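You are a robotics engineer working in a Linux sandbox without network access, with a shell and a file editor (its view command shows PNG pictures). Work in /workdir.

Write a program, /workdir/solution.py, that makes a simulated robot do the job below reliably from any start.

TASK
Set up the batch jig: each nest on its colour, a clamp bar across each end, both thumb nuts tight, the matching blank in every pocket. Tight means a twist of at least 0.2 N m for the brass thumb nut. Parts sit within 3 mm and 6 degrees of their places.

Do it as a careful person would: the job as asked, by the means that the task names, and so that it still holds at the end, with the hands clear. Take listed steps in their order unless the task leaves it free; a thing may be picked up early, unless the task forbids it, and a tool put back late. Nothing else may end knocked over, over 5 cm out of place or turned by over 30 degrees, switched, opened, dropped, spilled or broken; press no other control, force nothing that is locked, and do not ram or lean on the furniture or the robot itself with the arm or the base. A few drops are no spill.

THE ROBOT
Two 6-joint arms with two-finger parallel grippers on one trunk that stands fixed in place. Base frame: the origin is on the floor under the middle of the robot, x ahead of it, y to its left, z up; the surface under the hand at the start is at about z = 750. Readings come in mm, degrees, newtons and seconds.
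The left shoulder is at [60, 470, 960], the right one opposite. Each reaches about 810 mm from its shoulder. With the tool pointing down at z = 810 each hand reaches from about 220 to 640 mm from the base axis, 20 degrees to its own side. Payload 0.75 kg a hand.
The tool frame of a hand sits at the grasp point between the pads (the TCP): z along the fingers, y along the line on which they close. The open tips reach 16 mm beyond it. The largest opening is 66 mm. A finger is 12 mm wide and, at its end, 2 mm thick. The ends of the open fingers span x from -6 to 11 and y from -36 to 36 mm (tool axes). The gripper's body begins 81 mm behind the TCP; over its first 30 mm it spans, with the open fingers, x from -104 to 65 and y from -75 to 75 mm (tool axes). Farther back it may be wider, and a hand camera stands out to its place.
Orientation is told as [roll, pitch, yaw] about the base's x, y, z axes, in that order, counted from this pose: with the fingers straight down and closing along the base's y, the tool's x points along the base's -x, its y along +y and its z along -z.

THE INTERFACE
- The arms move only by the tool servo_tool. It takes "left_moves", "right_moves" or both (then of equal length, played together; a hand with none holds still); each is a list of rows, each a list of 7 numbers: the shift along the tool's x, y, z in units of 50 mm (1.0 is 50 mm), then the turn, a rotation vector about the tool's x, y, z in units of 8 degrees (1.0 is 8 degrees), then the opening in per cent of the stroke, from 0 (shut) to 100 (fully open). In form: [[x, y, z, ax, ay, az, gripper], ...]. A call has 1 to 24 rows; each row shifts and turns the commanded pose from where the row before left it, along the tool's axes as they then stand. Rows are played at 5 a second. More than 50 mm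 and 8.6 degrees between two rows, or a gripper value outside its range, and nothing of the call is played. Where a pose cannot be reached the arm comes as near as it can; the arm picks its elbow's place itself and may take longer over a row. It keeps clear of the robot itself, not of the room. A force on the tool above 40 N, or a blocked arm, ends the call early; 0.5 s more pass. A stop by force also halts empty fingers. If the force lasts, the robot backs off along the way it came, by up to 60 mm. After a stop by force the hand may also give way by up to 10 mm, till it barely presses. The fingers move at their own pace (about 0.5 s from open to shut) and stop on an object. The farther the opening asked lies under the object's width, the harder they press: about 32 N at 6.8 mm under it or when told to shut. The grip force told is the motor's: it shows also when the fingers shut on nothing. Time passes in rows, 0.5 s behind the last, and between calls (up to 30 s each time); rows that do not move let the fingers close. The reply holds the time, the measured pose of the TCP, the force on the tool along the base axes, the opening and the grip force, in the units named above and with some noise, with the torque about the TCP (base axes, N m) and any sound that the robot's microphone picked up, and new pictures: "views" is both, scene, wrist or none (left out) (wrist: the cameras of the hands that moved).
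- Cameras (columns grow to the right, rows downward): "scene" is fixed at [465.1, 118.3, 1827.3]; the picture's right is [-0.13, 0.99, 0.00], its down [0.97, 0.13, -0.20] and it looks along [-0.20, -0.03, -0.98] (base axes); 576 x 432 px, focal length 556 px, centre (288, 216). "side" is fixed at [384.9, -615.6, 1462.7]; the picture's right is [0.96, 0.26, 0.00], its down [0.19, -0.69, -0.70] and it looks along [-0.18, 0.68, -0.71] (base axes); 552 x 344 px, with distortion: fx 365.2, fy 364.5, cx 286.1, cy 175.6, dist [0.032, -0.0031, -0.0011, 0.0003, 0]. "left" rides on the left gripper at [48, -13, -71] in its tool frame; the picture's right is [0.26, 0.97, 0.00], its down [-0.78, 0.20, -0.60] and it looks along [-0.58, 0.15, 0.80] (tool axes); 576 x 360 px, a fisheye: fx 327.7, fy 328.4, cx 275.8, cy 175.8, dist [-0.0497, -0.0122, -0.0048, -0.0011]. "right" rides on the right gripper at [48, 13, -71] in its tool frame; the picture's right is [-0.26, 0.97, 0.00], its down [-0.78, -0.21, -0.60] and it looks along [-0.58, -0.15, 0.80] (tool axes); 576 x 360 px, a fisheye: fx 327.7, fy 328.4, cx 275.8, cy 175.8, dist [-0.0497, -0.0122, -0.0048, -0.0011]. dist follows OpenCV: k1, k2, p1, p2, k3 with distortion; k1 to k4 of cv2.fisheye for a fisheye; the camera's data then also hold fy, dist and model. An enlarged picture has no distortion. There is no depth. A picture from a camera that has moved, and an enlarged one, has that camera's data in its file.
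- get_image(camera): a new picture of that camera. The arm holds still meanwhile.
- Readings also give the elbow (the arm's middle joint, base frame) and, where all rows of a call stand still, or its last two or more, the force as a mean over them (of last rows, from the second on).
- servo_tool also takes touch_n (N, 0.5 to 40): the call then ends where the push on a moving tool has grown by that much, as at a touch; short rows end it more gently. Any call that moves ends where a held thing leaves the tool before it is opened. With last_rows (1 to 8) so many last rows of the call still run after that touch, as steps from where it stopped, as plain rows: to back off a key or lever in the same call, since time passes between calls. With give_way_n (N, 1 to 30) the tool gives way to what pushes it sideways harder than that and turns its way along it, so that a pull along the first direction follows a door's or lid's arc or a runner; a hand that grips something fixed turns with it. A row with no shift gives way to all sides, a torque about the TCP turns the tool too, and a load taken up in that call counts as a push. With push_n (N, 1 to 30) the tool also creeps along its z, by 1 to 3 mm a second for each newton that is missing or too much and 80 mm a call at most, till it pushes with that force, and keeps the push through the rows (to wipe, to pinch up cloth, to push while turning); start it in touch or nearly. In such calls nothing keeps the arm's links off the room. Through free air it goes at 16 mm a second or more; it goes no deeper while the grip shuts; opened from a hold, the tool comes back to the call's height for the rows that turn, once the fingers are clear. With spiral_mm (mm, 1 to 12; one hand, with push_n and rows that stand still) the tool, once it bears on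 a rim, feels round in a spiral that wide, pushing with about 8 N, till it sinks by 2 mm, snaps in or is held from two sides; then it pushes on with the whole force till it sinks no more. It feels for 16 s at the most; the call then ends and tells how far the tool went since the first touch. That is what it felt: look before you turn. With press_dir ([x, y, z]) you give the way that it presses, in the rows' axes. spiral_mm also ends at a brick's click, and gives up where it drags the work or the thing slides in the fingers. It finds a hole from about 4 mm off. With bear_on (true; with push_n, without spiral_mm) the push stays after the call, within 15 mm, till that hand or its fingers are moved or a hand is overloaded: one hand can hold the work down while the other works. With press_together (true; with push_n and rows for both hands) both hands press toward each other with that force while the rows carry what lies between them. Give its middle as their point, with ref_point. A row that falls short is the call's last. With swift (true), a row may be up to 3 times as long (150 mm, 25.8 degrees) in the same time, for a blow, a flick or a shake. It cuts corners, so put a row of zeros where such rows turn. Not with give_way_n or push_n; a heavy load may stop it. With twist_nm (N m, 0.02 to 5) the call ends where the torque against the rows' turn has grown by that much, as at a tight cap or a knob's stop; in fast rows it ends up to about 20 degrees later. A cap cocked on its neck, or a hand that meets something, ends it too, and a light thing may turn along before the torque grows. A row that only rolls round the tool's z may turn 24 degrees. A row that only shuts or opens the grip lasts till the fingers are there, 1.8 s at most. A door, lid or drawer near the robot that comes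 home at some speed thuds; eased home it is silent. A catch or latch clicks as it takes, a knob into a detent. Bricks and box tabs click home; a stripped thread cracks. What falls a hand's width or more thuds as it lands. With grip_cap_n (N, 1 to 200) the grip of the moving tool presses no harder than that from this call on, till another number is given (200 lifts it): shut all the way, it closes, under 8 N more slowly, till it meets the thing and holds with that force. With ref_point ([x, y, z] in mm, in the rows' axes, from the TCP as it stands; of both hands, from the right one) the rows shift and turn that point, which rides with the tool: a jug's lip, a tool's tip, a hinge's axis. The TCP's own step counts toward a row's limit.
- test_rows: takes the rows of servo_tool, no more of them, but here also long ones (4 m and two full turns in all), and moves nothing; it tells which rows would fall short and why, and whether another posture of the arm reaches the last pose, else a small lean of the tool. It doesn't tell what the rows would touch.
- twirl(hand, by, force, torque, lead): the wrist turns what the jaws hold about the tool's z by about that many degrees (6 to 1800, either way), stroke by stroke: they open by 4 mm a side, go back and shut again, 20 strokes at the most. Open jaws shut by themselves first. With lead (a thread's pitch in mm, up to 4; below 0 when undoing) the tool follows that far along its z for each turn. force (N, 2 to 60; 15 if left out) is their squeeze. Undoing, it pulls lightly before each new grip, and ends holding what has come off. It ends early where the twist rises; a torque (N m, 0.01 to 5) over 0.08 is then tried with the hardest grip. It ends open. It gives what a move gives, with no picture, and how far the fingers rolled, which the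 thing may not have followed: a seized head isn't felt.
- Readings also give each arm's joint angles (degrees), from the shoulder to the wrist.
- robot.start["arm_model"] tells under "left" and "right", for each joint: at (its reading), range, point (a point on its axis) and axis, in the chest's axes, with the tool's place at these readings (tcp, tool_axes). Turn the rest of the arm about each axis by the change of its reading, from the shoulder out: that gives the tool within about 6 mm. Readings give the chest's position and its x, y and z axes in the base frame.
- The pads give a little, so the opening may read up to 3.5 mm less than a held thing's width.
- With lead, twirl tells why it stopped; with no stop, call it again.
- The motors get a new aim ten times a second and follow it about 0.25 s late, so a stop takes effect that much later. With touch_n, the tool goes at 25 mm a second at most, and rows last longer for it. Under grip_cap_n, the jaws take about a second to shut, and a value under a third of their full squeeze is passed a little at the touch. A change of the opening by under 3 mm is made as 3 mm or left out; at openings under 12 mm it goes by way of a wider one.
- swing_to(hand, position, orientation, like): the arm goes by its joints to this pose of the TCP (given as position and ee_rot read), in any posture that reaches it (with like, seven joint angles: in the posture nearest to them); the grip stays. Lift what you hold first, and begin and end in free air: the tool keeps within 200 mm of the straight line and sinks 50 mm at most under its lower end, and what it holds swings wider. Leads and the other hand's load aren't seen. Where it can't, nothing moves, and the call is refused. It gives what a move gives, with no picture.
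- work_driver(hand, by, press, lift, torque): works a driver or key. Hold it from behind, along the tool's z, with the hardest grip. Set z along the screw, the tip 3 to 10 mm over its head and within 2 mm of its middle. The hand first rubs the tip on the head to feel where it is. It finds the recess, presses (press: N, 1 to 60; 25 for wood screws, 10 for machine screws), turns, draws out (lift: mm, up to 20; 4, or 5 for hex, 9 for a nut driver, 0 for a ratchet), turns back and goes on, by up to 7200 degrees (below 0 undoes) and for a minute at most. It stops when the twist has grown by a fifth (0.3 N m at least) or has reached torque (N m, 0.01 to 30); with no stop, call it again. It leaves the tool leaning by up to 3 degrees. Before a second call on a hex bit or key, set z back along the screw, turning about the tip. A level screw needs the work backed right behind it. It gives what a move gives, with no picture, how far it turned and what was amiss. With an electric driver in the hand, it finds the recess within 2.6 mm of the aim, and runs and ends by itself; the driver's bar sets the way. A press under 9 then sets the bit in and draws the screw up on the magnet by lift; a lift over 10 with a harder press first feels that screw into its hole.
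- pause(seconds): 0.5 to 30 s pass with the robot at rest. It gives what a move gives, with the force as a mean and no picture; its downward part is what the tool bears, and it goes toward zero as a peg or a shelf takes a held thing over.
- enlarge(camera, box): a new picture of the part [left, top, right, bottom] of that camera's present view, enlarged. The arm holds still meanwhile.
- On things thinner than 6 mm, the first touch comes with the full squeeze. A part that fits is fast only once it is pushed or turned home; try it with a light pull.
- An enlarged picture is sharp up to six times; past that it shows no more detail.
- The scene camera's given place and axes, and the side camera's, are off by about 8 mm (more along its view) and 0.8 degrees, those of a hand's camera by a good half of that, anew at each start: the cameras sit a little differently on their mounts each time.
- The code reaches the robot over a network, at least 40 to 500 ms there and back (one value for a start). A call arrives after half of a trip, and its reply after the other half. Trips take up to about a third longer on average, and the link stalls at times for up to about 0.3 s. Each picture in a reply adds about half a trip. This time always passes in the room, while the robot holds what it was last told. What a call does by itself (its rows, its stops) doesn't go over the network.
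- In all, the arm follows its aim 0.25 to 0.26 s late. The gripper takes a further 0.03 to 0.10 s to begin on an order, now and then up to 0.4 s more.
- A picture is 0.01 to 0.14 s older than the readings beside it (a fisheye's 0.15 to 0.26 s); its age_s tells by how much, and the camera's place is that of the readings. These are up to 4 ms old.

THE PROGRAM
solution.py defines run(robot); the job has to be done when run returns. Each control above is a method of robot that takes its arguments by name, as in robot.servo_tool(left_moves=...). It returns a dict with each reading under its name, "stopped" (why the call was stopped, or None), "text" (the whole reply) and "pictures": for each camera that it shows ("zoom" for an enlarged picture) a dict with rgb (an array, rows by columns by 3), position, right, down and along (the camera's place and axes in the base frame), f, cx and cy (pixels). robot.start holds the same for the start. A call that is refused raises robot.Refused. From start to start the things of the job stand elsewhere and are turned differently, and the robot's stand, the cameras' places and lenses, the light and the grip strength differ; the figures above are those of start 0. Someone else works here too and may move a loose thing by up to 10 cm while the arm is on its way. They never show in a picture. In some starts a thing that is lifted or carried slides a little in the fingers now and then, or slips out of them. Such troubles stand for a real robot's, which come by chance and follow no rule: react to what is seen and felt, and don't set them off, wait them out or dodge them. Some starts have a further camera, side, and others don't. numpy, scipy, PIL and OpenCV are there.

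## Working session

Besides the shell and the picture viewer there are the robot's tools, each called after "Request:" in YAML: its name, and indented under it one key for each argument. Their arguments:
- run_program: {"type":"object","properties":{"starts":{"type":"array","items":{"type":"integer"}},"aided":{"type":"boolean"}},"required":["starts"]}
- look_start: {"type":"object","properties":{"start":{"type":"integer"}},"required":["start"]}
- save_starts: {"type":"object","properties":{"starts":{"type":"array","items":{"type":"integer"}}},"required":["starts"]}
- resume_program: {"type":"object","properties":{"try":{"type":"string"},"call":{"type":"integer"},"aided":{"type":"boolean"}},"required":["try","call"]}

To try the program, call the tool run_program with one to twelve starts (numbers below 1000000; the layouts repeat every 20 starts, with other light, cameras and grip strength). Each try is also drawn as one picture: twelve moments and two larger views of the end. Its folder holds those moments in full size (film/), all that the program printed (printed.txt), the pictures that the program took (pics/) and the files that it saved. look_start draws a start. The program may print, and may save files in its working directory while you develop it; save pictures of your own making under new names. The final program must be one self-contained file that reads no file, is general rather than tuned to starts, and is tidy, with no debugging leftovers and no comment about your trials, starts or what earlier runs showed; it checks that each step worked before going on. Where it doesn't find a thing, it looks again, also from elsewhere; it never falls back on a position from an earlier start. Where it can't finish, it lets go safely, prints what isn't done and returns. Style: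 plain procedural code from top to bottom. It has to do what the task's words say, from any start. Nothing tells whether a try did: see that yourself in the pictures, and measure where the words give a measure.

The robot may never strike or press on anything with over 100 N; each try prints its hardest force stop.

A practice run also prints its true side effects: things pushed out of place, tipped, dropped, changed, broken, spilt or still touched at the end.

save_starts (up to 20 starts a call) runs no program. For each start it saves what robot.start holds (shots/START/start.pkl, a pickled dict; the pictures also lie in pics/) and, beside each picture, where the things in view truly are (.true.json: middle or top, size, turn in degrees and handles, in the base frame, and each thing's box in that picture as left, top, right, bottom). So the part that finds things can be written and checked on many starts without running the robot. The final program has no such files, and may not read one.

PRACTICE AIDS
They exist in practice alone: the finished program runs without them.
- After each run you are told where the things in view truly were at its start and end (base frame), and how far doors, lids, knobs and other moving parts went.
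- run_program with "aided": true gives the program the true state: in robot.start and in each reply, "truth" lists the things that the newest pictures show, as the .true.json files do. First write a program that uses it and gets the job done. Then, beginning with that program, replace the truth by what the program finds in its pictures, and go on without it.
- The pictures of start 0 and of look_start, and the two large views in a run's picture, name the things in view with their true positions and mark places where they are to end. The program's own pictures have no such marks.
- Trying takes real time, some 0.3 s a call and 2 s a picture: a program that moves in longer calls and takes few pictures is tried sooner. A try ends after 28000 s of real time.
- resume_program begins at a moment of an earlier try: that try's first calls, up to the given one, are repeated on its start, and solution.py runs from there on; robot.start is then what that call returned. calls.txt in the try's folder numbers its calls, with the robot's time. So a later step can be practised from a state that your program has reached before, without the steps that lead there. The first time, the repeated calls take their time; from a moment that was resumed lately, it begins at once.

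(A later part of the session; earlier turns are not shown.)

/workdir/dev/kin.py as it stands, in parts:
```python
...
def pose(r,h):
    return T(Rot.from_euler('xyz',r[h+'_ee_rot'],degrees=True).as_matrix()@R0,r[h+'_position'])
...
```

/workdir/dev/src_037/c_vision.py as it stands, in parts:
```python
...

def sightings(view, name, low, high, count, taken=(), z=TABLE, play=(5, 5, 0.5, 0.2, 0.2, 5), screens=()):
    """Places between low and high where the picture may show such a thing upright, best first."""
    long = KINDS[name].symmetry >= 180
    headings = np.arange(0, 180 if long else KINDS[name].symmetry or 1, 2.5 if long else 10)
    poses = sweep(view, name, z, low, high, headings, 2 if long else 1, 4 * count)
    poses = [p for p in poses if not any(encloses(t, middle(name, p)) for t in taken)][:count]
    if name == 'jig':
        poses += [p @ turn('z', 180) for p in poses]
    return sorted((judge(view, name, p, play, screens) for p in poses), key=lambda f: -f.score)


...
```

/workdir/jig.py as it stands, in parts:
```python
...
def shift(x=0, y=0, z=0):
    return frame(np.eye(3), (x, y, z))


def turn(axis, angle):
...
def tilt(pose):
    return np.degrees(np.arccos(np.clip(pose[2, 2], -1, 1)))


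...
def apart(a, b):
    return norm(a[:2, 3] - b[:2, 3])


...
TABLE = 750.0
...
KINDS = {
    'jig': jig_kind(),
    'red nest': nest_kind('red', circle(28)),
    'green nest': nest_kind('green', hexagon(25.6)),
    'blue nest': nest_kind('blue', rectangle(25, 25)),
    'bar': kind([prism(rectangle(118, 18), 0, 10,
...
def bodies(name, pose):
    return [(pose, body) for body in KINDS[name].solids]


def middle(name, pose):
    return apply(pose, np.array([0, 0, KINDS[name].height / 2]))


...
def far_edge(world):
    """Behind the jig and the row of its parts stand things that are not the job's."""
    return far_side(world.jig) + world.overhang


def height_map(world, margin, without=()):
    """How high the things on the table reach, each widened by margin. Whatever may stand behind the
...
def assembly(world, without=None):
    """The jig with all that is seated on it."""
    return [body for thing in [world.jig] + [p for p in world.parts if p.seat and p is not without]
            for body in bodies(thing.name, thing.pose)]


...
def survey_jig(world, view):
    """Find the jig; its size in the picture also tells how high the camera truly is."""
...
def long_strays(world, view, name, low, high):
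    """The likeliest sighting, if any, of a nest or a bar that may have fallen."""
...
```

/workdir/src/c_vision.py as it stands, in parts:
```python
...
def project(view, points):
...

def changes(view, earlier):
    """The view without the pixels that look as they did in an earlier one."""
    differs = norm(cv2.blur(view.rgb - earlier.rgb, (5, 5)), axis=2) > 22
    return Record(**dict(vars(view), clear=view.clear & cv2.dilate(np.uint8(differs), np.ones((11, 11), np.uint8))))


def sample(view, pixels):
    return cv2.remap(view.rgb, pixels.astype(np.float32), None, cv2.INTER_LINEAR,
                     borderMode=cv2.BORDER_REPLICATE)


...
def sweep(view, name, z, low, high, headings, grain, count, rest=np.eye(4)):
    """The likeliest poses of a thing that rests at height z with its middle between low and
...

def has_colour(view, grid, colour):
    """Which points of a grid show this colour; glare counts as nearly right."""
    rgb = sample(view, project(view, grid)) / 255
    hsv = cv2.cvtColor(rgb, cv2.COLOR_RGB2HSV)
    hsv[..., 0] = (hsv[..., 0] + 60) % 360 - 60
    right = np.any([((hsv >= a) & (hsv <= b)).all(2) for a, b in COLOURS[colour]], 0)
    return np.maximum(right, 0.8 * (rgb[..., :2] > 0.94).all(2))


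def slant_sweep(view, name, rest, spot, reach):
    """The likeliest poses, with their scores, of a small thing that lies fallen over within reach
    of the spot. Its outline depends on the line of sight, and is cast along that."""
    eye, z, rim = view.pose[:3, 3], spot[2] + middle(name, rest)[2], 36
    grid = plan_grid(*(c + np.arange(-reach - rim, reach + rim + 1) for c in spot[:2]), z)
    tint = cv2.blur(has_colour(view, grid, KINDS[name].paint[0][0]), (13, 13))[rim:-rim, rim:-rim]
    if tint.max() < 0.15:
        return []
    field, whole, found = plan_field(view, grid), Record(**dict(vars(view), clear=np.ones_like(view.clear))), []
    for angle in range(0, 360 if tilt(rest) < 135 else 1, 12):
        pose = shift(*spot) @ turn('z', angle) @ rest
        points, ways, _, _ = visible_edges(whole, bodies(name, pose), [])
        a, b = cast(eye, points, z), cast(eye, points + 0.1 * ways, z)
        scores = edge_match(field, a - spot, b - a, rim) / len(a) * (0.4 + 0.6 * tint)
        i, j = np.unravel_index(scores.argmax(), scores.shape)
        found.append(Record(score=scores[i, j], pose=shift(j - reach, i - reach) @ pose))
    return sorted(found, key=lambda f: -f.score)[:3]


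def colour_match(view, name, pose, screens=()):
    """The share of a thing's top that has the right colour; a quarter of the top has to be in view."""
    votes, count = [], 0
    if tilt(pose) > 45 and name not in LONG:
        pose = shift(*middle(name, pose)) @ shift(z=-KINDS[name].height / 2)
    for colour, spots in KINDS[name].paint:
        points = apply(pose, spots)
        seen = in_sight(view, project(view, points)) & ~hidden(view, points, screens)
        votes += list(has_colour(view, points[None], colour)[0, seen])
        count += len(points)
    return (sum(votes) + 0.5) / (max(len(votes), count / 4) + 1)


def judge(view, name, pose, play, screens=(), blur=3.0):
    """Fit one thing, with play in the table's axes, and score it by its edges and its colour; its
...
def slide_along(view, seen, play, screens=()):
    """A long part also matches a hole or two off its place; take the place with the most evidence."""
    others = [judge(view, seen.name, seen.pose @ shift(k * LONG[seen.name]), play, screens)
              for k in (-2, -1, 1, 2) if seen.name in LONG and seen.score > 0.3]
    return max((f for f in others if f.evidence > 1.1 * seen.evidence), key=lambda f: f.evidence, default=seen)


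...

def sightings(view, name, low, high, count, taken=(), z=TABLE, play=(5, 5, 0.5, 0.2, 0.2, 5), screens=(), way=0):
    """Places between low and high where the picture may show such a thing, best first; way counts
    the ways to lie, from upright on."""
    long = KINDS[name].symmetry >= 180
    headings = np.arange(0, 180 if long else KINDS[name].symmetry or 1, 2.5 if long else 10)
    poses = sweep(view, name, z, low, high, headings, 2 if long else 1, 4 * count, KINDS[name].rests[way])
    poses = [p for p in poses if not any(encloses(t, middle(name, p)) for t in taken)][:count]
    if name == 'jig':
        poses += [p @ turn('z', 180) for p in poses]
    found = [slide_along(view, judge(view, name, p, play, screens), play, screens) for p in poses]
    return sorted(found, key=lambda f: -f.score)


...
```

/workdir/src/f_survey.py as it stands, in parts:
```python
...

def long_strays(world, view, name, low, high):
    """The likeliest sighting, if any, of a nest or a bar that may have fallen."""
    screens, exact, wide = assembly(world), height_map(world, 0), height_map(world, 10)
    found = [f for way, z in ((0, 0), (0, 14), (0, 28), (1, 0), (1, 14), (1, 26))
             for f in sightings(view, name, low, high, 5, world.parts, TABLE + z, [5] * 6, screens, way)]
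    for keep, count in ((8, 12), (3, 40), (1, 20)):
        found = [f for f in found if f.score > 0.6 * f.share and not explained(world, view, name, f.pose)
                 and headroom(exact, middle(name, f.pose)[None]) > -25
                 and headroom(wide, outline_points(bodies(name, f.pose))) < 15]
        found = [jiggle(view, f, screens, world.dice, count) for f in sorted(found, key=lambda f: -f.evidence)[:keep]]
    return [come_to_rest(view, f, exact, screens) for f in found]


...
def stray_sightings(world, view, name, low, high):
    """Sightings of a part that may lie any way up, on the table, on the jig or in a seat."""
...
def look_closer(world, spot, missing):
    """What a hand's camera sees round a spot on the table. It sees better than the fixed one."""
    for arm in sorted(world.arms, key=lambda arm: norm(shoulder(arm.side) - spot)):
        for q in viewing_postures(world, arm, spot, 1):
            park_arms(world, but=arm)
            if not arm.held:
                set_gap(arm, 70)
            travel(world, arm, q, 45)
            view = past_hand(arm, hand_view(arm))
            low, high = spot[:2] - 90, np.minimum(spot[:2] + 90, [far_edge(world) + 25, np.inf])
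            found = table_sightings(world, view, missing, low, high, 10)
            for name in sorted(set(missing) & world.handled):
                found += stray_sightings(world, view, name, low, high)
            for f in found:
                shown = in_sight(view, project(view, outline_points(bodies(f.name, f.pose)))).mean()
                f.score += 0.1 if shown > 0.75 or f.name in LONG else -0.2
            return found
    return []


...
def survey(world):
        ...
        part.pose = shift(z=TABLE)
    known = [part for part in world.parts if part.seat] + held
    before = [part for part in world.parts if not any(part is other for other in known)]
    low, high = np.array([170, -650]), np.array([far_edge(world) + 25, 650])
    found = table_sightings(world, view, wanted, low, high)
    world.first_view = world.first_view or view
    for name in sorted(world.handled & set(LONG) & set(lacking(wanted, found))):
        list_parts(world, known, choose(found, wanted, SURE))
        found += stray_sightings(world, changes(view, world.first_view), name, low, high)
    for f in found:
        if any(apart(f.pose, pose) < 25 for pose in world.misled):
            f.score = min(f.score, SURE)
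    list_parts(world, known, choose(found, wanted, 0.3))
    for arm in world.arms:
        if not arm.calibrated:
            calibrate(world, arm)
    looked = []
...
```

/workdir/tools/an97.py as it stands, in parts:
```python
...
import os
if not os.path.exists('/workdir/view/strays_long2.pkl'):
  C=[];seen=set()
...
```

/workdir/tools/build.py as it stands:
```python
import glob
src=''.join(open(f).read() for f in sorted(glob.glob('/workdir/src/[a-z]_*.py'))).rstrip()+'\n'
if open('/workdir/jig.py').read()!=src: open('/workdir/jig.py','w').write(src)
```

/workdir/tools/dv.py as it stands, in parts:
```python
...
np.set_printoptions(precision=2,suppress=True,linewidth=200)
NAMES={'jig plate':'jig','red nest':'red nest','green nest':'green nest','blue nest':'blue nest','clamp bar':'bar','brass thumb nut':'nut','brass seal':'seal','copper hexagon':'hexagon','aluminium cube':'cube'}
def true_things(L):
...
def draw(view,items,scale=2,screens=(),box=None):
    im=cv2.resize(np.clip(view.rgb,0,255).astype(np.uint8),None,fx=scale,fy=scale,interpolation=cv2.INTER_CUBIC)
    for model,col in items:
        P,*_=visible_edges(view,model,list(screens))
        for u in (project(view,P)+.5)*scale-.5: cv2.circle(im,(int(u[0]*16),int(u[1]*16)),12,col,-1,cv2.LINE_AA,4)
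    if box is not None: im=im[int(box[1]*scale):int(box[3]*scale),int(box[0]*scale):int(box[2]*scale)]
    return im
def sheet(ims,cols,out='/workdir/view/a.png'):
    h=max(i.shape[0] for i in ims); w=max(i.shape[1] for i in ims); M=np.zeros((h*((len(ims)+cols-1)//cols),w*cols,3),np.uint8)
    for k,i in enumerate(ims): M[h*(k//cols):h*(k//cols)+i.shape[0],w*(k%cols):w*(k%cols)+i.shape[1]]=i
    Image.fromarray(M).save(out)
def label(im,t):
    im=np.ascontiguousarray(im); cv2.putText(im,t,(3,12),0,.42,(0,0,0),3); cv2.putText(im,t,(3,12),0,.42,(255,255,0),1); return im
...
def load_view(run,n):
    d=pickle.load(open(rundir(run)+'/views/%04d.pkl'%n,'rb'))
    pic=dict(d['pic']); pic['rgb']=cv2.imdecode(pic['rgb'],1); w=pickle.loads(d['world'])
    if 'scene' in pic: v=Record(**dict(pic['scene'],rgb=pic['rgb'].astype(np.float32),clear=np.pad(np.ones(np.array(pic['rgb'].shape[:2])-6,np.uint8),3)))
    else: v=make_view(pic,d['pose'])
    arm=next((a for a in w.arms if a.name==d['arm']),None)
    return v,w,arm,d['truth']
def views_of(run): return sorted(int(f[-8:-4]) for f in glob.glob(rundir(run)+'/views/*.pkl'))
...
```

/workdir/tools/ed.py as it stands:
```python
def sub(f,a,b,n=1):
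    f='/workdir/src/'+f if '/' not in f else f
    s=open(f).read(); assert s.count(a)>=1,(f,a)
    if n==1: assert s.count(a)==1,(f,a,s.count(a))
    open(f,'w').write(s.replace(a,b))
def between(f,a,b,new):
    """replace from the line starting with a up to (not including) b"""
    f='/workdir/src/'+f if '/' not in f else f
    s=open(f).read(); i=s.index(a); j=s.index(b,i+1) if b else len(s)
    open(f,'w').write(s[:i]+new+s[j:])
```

```bash
cd /workdir/tools; cat > an98.py <<'E'
from dv import *
C=pickle.load(open('/workdir/view/strays_long2.pkl','rb')); ims=[]
for k in map(int,sys.argv[1:]):
    run,n,name,t=C[k]
    v,w,arm,truth=load_view(run,n); first=load_view(run,views_of(run)[0])[0]; survey_jig(w,v); m=changes(v,first)
    tj=next(x for x in truth if x['name']=='jig plate'); off=w.jig.pose[:2,3]-tj['centre'][:2]; c=np.r_[t['centre'][:2]+off,t['centre'][2]]
    w.parts=[p for p in w.parts if p.seat]; scr=assembly(w); tt=min(t['tilt'],180-t['tilt'])
    g=max((judge(m,name,shift(*c)@turn('z',t['yaw'])@turn('x',s*tt)@shift(z=-5),[5]*6,scr) for s in (1,-1)),key=lambda f:f.evidence)
    F=long_strays(w,m,name,np.array([170,-650]),np.array([far_edge(w)+25,650]))
    print(k,name,'true score %.2f share %.2f n %d ev %.0f'%(g.score,g.share,g.count,g.evidence),'| misled',min([round(apart(p,g.pose)) for p in w.misled],default=None),[('%.2f %.2f %d ev %.0f t%.0f'%(f.score,f.share,f.count,f.evidence,tilt(f.pose)),(middle(name,f.pose)-c).round()) for f in F])
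    v2=Record(**dict(vars(v),rgb=v.rgb*(0.45+.55*m.clear[...,None])))
    u=project(v,w.jig.pose[None,:3,3])[0]; r=250
    ims.append(label(np.pad(draw(v2,[(bodies(name,f.pose),(255,255,0)) for f in F],1),((r,r),(r,r),(0,0)))[int(u[1]):int(u[1])+2*r,int(u[0]):int(u[0])+2*r][60:-60],'%d %s'%(k,name)))
sheet(ims,3)
E
python an98.py 10 19 44 26 34 38 25 20 42
```

```text
10 green nest true score 0.77 share 0.78 n 424 ev 201 | misled 11 [('0.94 0.96 424 ev 274 t97', array([-1., -0.,  2.]))]
19 green nest true score 0.94 share 0.95 n 522 ev 335 | misled 23 [('0.94 0.95 522 ev 337 t1', array([ 0., -1.,  2.]))]
44 green nest true score 0.92 share 0.93 n 519 ev 322 | misled 9 [('0.92 0.94 522 ev 327 t37', array([ 0., -0.,  3.]))]
26 bar true score 0.78 share 0.80 n 199 ev 97 | misled 197 []
34 bar true score 0.80 share 0.81 n 253 ev 127 | misled None [('0.73 0.74 253 ev 110 t78', array([ 129., -194.,   29.]))]
38 bar true score 0.84 share 0.86 n 255 ev 140 | misled 390 [('0.82 0.84 156 ev 82 t41', array([107., 102., -12.]))]
25 bar true score 0.73 share 0.75 n 267 ev 117 | misled 5 [('0.72 0.73 267 ev 114 t90', array([-2.,  1., -0.]))]
20 green nest true score 0.94 share 0.95 n 521 ev 336 | misled 112 [('0.94 0.95 522 ev 337 t22', array([ 1.,  1., -1.]))]
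42 bar true score 0.64 share 0.91 n 157 ev 67 | misled None [('0.65 0.92 253 ev 110 t4', array([ 0., -2.,  8.]))]
```

View /workdir/view/a.png

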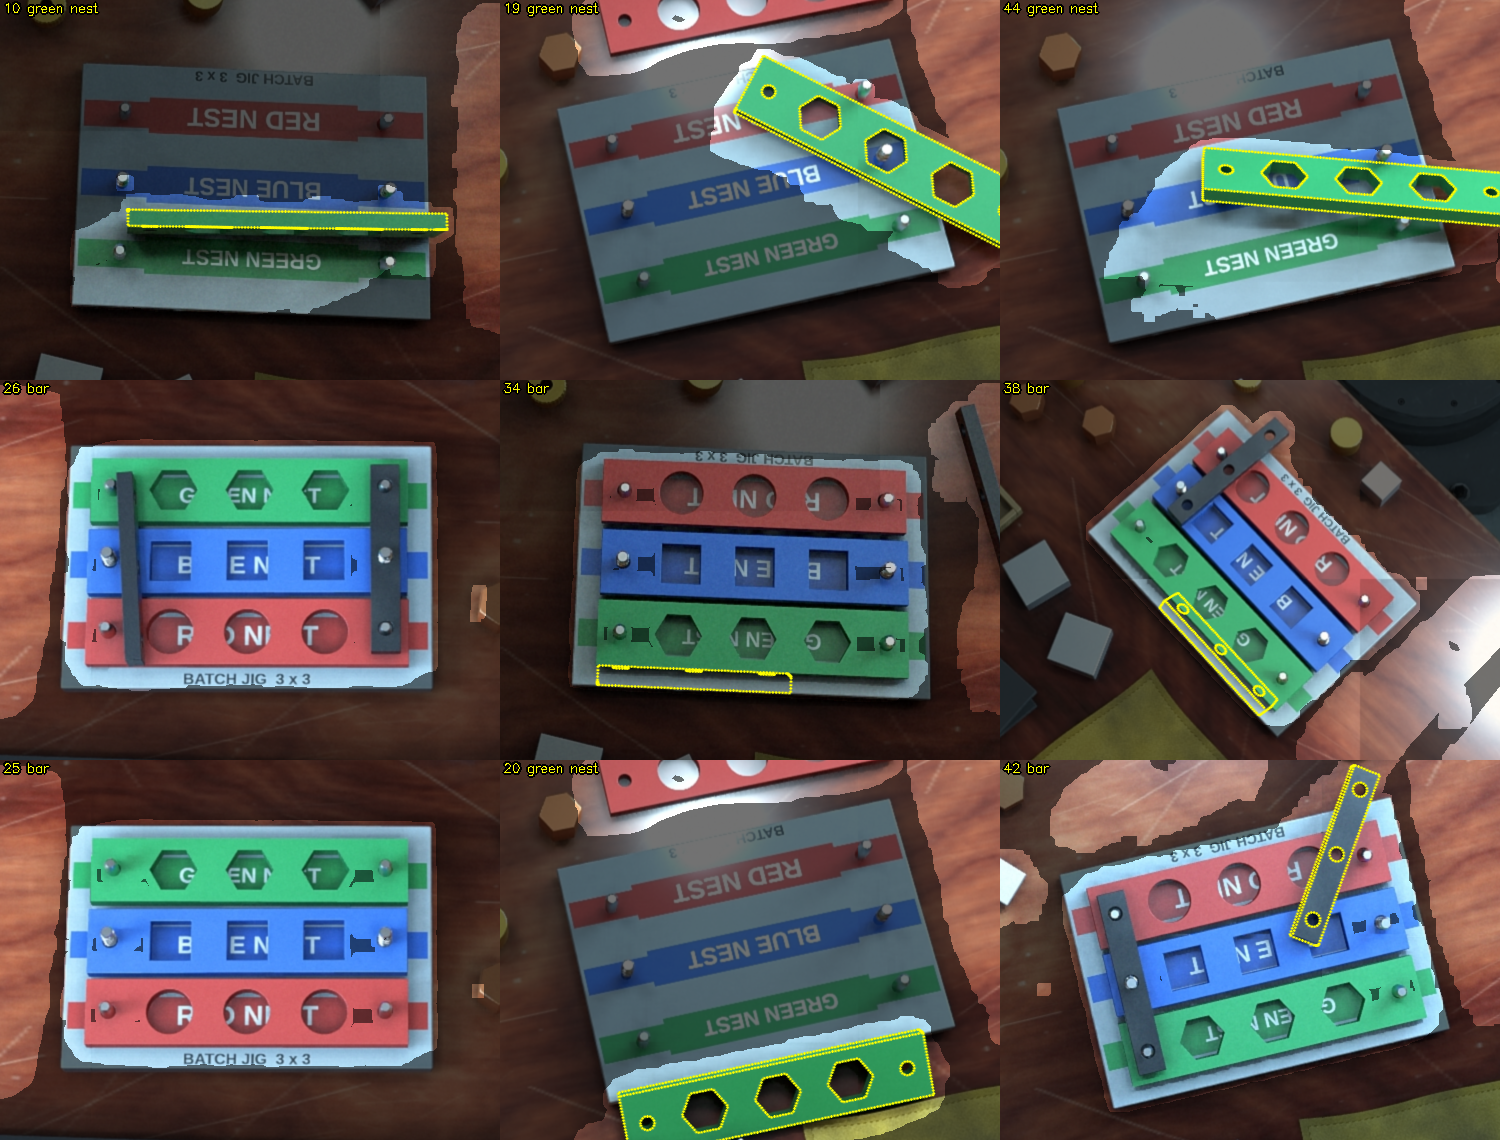

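```bash
cd /workdir/tools; python - <<'E'
from ed import *
between('c_vision.py','def changes(','def sample','''def keep_only(view, marked):
    """The view with just the patches of marked pixels and their rims."""
    patches = cv2.dilate(cv2.erode(np.uint8(marked), np.ones((5, 5), np.uint8)), np.ones((15, 15), np.uint8))
    return Record(**dict(vars(view), clear=view.clear & patches))


''')
between('c_vision.py','def has_colour(','    hsv[..., 0] =','''def has_colour(rgb, colour):
    """Which pixels show this colour; glare counts as nearly right."""
    hsv = cv2.cvtColor(rgb / 255, cv2.COLOR_RGB2HSV)
''')
sub('c_vision.py',"(rgb[..., :2] > 0.94).all(2)","(rgb[..., :2] > 239.7).all(2)")
sub('c_vision.py',"    tint = cv2.blur(has_colour(view, grid, KINDS[name].paint[0][0]), (13, 13))[rim:-rim, rim:-rim]","    tint = has_colour(sample(view, project(view, grid)), KINDS[name].paint[0][0])\n    tint = cv2.blur(tint, (13, 13))[rim:-rim, rim:-rim]")
sub('c_vision.py',"has_colour(view, points[None], colour)[0, seen]","has_colour(sample(view, project(view, points[None])), colour)[0, seen]")
sub('c_vision.py',"> 239.7","> 240")
between('c_vision.py','def sightings(','    long = KINDS','''def sightings(view, name, low, high, count, taken=(), z=TABLE, play=(5, 5, 0.5, 0.2, 0.2, 5), screens=()):
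    """Places between low and high where the picture may show such a thing upright, best first."""
''')
sub('c_vision.py',", 4 * count, KINDS[name].rests[way])",", 4 * count)")
between('f_survey.py','def long_strays(','    for keep, count','''def long_strays(world, view, name, low, high):
    """The likeliest sighting, if any, of a nest or a bar that may have fallen."""
    screens, exact, wide = assembly(world), height_map(world, 0), height_map(world, 10)
    tinted = keep_only(view, has_colour(view.rgb, KINDS[name].paint[0][0]) > 0.5)
    found = [slide_along(view, judge(view, name, pose, [5] * 6, screens), [5] * 6, screens)
             for rest in KINDS[name].rests for z in (TABLE + 4, TABLE + 24)
             for pose in sweep(tinted, name, z, low, high, np.arange(0, 180, 2.5), 2, 10, rest)]
''')
between('f_survey.py',"        found += stray_sightings(world, changes(","    for f in found:","""        changed = keep_only(view, norm(view.rgb - world.first_view.rgb, axis=2) > 22)
        found += stray_sightings(world, changed, name, low, high)
""")
sub('/workdir/tools/an98.py',"m=changes(v,first)","m=keep_only(v, norm(v.rgb - first.rgb, axis=2) > 22)")
E
cat > an99.py <<'E'
from dv import *
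C=pickle.load(open('/workdir/view/strays_long2.pkl','rb')); ims=[]
for k in range(int(sys.argv[1]),len(C),2):
    run,n,name,t=C[k]
    v,w,arm,truth=load_view(run,n); first=load_view(run,views_of(run)[0])[0]; survey_jig(w,v); m=keep_only(v, norm(v.rgb - first.rgb, axis=2) > 22)
    tj=next(x for x in truth if x['name']=='jig plate'); off=w.jig.pose[:2,3]-tj['centre'][:2]; c=np.r_[t['centre'][:2]+off,t['centre'][2]]
    w.parts=[p for p in w.parts if p.seat and (p.name!=name or name=='bar')]+[Record(name=NAMES[x['name']],pose=shift(*(x['centre'][:2]+off),TABLE)@turn('z',x['yaw']),seat=None) for x in truth if x['name'] in NAMES and x is not t and x['foot_top_z'][0]<751 and x['tilt']<2 and x['name']!='jig plate']
    tt=min(t['tilt'],180-t['tilt']); t0=time.time()
    F=long_strays(w,m,name,np.array([170,-650]),np.array([far_edge(w)+25,650]))
    if not F: print(k,name,'NONE'); continue
    f=F[0]; e=middle(name,f.pose)-c; bad=norm(e[:2])>4 or abs(e[2])>8 or abs(min(tilt(f.pose),180-tilt(f.pose))-tt)>9
    if bad or f.score<.66: print(k,name,'true t%d'%tt,'%.2f %.2f %d ev %.0f t%.0f'%(f.score,f.share,f.count,f.evidence,tilt(f.pose)),e.round(),'%.0fs'%(time.time()-t0),flush=True)
E
(time python an99.py 0) > /tmp/a.txt 2>&1 & (time python an99.py 1) > /tmp/b.txt 2>&1; wait; cat /tmp/a.txt /tmp/b.txt
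```

```text
42 bar true t0 0.65 0.92 253 ev 110 t4 [ 0. -2.  6.] 9s

real	5m38.796s
user	4m54.544s
sys	0m3.837s

real	5m49.254s
user	5m3.830s
sys	0m2.886s
```

```bash
cd /workdir && ls && ls src dev | head -100 && python tools/build.py && wc -l jig.py && awk 'length>120' jig.py | head; cmp solution.py dev/jig_037.py && echo same037
```

```text
__pycache__
dev
dev_solution.py
jig.py
pics
resume.txt
runs
shots
solution.py
src
start0
tools
view
dev:
__pycache__
cal7.py
e1.py
e10.py
e11.py
e12.py
e13.py
e14.py
e15.py
e16.py
e17.py
e18.py
e19.py
e2.py
e20.py
e21.py
e22.py
e3.py
e4.py
e5.py
e6.py
e7.py
e8.py
e9.py
jig_031.py
jig_033.py
jig_035.py
jig_037.py
kin.py
src_026
src_031
src_032
src_034
src_035
src_037
src_before_031
vis0.py

src:
a_head.py
b_shapes.py
c_vision.py
d_arms.py
e_calibrate.py
f_survey.py
g_plan.py
h_handle.py
i_seat.py
j_job.py
1868 jig.py
same037
```

```bash
cd /workdir && cat src/a_head.py src/b_shapes.py
```

```text
"""Set up the batch jig: nests, clamp bars, thumb nuts, blanks.

The fixed camera finds the things. Each arm is calibrated on the jig with its hand camera, and
every grip and every insertion is aimed by fitting edge models of the parts to hand pictures.
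Lengths are in mm, angles in degrees; poses are 4 x 4 matrices in a frame whose table is level.
"""
import functools
import itertools
from types import SimpleNamespace as Record

import cv2
import numpy as np
from numpy.linalg import inv, norm
from scipy.optimize import least_squares
from scipy.spatial import ConvexHull
from scipy.spatial.transform import Rotation


class Trouble(Exception):
    """A step did not go as it should; the table has to be looked over again."""


# ---------------------------------------------------------------- poses

def frame(axes, origin=(0, 0, 0)):
    pose = np.eye(4)
    pose[:3, :3], pose[:3, 3] = axes, origin
    return pose


def shift(x=0, y=0, z=0):
    return frame(np.eye(3), (x, y, z))


def turn(axis, angle):
    i, j = {'x': (1, 2), 'y': (2, 0), 'z': (0, 1)}[axis]
    pose = np.eye(4)
    pose[i, i] = pose[j, j] = np.cos(np.radians(angle))
    pose[j, i] = np.sin(np.radians(angle))
    pose[i, j] = -pose[j, i]
    return pose


def from_six(six):
    """The pose of a shift and a rotation vector."""
    return frame(Rotation.from_rotvec(six[3:], degrees=True).as_matrix(), six[:3])


def to_six(pose):
    return np.r_[pose[:3, 3], Rotation.from_matrix(pose[:3, :3]).as_rotvec(degrees=True)]


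def apply(pose, points):
    return points @ pose[:3, :3].T + pose[:3, 3]


def heading(pose):
    return np.degrees(np.arctan2(pose[1, 0], pose[0, 0]))


def tilt(pose):
    return np.degrees(np.arccos(np.clip(pose[2, 2], -1, 1)))


def level(pose, z):
    """The same place and heading, lying flat at height z."""
    return shift(*pose[:2, 3], z) @ turn('z', heading(pose))


def apart(a, b):
    return norm(a[:2, 3] - b[:2, 3])


def cast(eye, points, z):
    """Where the lines of sight through the points are at height z."""
    return eye + (points - eye) * (z - eye[2]) / (points[..., 2:] - eye[2])


# ---------------------------------------------------------------- shapes

def polygon(corners, across):
    a = 2 * np.pi * np.arange(corners) / corners
    return across / 2 * np.c_[np.cos(a), np.sin(a)]


def circle(diameter):
    return polygon(40 if diameter > 15 else 16, diameter)


def hexagon(across_flats):
    return polygon(6, across_flats / np.cos(np.pi / 6))


def rectangle(length, width):
    return np.array([[1, -1], [1, 1], [-1, 1], [-1, -1]]) * [length / 2, width / 2]


def layer(outline, z):
    return np.c_[outline, np.full(len(outline), z)]


def edge_samples(a, b, face1, face2, step):
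    """Rows of point, direction and the two face normals along the edge from a to b."""
    count = int(np.ceil(norm(b - a) / step))
    points = a + np.outer((np.arange(count) + 0.5) / count, b - a)
    return np.hstack([points, np.tile(np.r_[(b - a) / norm(b - a), face1, face2], (count, 1))])


def solid(corners, step=2.0, marks=(), fillet=0.5, face=1):
    """A convex body; marks are the outlines of holes and prints on its top, or on face -1, its foot."""
    hull = ConvexHull(corners)
    normals, edges = hull.equations[:, :3], []
    for f, k in itertools.product(range(len(normals)), range(3)):
        g = hull.neighbors[f, k]
        if g > f and normals[f] @ normals[g] < 0.999:
            a, b = corners[np.delete(hull.simplices[f], k)]
            inset = 0.29 * fillet * (normals[f] + normals[g]) * (normals[f] @ normals[g] < 0.3)
            edges.append(edge_samples(a - inset, b - inset, normals[f], normals[g], step))
    up = np.array([0.0, 0, face])
    for outline in marks:
        ring = layer(outline, face * (corners @ up).max())
        edges += [edge_samples(a, b, up, 0 * up, step) for a, b in zip(ring, np.roll(ring, -1, 0))]
    return Record(corners=corners, planes=np.unique(hull.equations.round(4), axis=0),
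                  edges=np.vstack(edges))


def prism(outline, low, high, **more):
    return solid(np.vstack([layer(outline, low), layer(outline, high)]), **more)


def patches(colour, xs, ys, z):
    return colour, layer(np.array(list(itertools.product(xs, ys)), float), z)


def kind(solids, paint, symmetry, height, width=0, pinch=0, offsets=(0,), fallen=()):
    """symmetry: the turn that leaves it the same; width: across the grip; pinch: the height
    of the finger tips over its foot; offsets: where along its length it may be taken;
    fallen: the other ways in which it can lie."""
    return Record(solids=solids, paint=paint, symmetry=symmetry, height=height, width=width,
                  pinch=pinch, offsets=offsets, rests=[np.eye(4), *fallen])


def tipped(angle, pivot, height):
    """How a part lies that is tipped by angle, with the pivot on its axis at this height over the table."""
    return shift(z=height) @ turn('y', angle) @ shift(z=-pivot)


def on_edge(width):
    return [shift(z=width / 2) @ turn('x', 90) @ shift(z=-5)]


def nest_kind(colour, pocket):
    marks = [pocket + [x, 0] for x in POCKETS] + [circle(9) + [x, 0] for x in (-PIN, PIN)]
    return kind([prism(rectangle(196, 41), 0, 10, marks=marks)],
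                [patches(colour, (-70, -23.5, 23.5, 70), (-14, -7, 0, 7, 14), 5)],
                180, 10, 41, 1.5, (0, -24, -45, -70), on_edge(41))


def blank_kind(colour, outline, symmetry, width, fallen=()):
    spots = np.linspace(-6, 6, 5)
    return kind([prism(outline, 0, 24, step=1.2)], [patches(colour, spots, spots, 24)],
                symmetry, 24, width, 12, fallen=fallen)


def jig_kind():
    half = np.array([[110.5, -8.6], [110.5, 8.6], [68, 8.6], [68, 11.8], [-68, 11.8], [-68, 8.6]])
    stripes = [np.vstack([half, -half]) + [0, y] for y in ROWS.values()]
    solids = [prism(rectangle(226, 156), 0, PLATE, marks=stripes, step=3)]
    for x, y in itertools.product((-PIN, PIN), ROWS.values()):
        top, tip = (39, 4.6) if y else (STUD, 6.4)
        rings = [layer(polygon(12, d) + [x, y], z) for d, z in ((8, PLATE), (8, top - 3), (tip, top))]
        solids.append(solid(np.vstack(rings), step=6))
    paint = [patches(colour, (-104, -97, -72, 72, 97, 104), (y - 4, y + 4), PLATE)
             for colour, y in ROWS.items()]
    return kind(solids, paint, 360, PLATE)


def nut_kind():
    head = [layer(circle(d), z) for d, z in ((26.3, 9), (26.3, 19.5), (24.1, 21))]
    solids = [solid(np.vstack(head), 1.2, [circle(8.85)], fillet=0),
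              prism(circle(16), 0, 9, marks=[circle(8.85)], face=-1)]
    return kind(solids, [('brass', layer(circle(14), 21))], 0, 21, 26, 10,
                fallen=[tipped(90, 15, 13), tipped(180, 10.5, 10.5), tipped(61.5, 10.5, 12)])


TABLE = 750.0
PLATE, STUD = 14.0, 42.0                    # heights over the table
PIN, POCKETS = 84.0, (-47.0, 0.0, 47.0)     # places along a nest
ROWS = {'red': -45.0, 'green': 45.0, 'blue': 0.0}
BLANKS = {'seal': 'red', 'hexagon': 'green', 'cube': 'blue'}
KINDS = {
    'jig': jig_kind(),
    'red nest': nest_kind('red', circle(28)),
    'green nest': nest_kind('green', hexagon(25.6)),
    'blue nest': nest_kind('blue', rectangle(25, 25)),
    'bar': kind([prism(rectangle(118, 18), 0, 10,
                       marks=[circle(9.4) + [y, 0] for y in ROWS.values()])],
                [patches('black', (-33, -22, -12, 12, 22, 33), (-4, 0, 4), 5)],
                180, 10, 18, 1.5, (0, -22, -40), on_edge(18)),
    'nut': nut_kind(),
    'seal': blank_kind('brass', circle(27), 0, 27, [tipped(90, 12, 13.5)]),
    'hexagon': blank_kind('copper', hexagon(24.6), 60, 24.6, [tipped(90, 12, 12.3) @ turn('z', 30)]),
    'cube': blank_kind('steel', rectangle(24, 24), 90, 24),
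}
LONG = {'red nest': 47, 'green nest': 47, 'blue nest': 47, 'bar': 45}       # from hole to hole


def bodies(name, pose):
    return [(pose, body) for body in KINDS[name].solids]


def middle(name, pose):
    return apply(pose, np.array([0, 0, KINDS[name].height / 2]))


def alike(name, pose):
    """The poses in which a part looks and fits the same."""
    ends = [pose]
    if tilt(pose) > 45 and name != 'nut':
        ends.append(pose @ shift(z=KINDS[name].height) @ turn('x', 180))
    return [end @ turn('z', a) for end in ends for a in range(0, 360, KINDS[name].symmetry or 15)]


def nearest_alike(name, pose, like):
    """The same pose of a part, turned by its symmetry to come nearest to the other."""
    angle, step = heading(inv(like) @ pose), KINDS[name].symmetry
    return pose @ turn('z', -(step * np.round(angle / step) if step else angle))


def settled(name, pose, eye):
    """The nearest pose in which a part rests on the table, on the same line of sight."""
    way, rest = min(itertools.product(alike(name, pose), KINDS[name].rests), key=lambda p: tilt(p[0] @ inv(p[1])))
    flat = level(way @ inv(rest), TABLE) @ rest
    return shift(*(cast(eye, middle(name, pose), middle(name, flat)[2]) - middle(name, flat))) @ flat


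def finger_solids():
    """The wedge and the knuckle of the finger on the +y side, at an opening of zero."""
    wedge = np.array([[-1.6, 0, 16], [8.4, 0, 16], [-1.6, 1.6, 16], [8.4, 1.6, 16],
                      [-17.1, 4.05, -30], [17.2, 5, -30], [-17.1, 21, -30], [17.8, 21, -30]])
    profile = [(-18, -30), (18, -30), (28, -42), (32, -52), (30, -75), (-28, -75)]
    knuckle = np.array([[x, y, z] for x, z in profile for y in (4.5, 21 - (z + 30) / 3)], float)
    return [solid(wedge, 1.5, fillet=0), solid(knuckle, 5, fillet=0)]


FINGER = finger_solids()
PAD = 3.2       # the middle of the finger tips along the tool's x
HOUSING = np.vstack([solid(np.array(list(itertools.product(*box)), float), 8).edges[:, :3] for box in (
    ((-28, 28), (-76, 76), (-99, -79)), ((40, 66), (-23, 23), (-100, -72)),
    ((-110, -68), (-21, 21), (-138, -97)), ((-36, 36), (-36, 36), (-230, -99)))])


def fingers(tool, gap):
    return [(tool @ np.diag([1, side, 1, 1]) @ shift(y=gap / 2), body)
            for side in (1, -1) for body in FINGER]


def outline_points(model):
    return np.vstack([apply(pose, np.vstack([body.corners, body.edges[::2, :3]]))
                      for pose, body in model])


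@functools.lru_cache
def hand_points(gap):
    return np.vstack([outline_points(fingers(np.eye(4), gap)), HOUSING])
```

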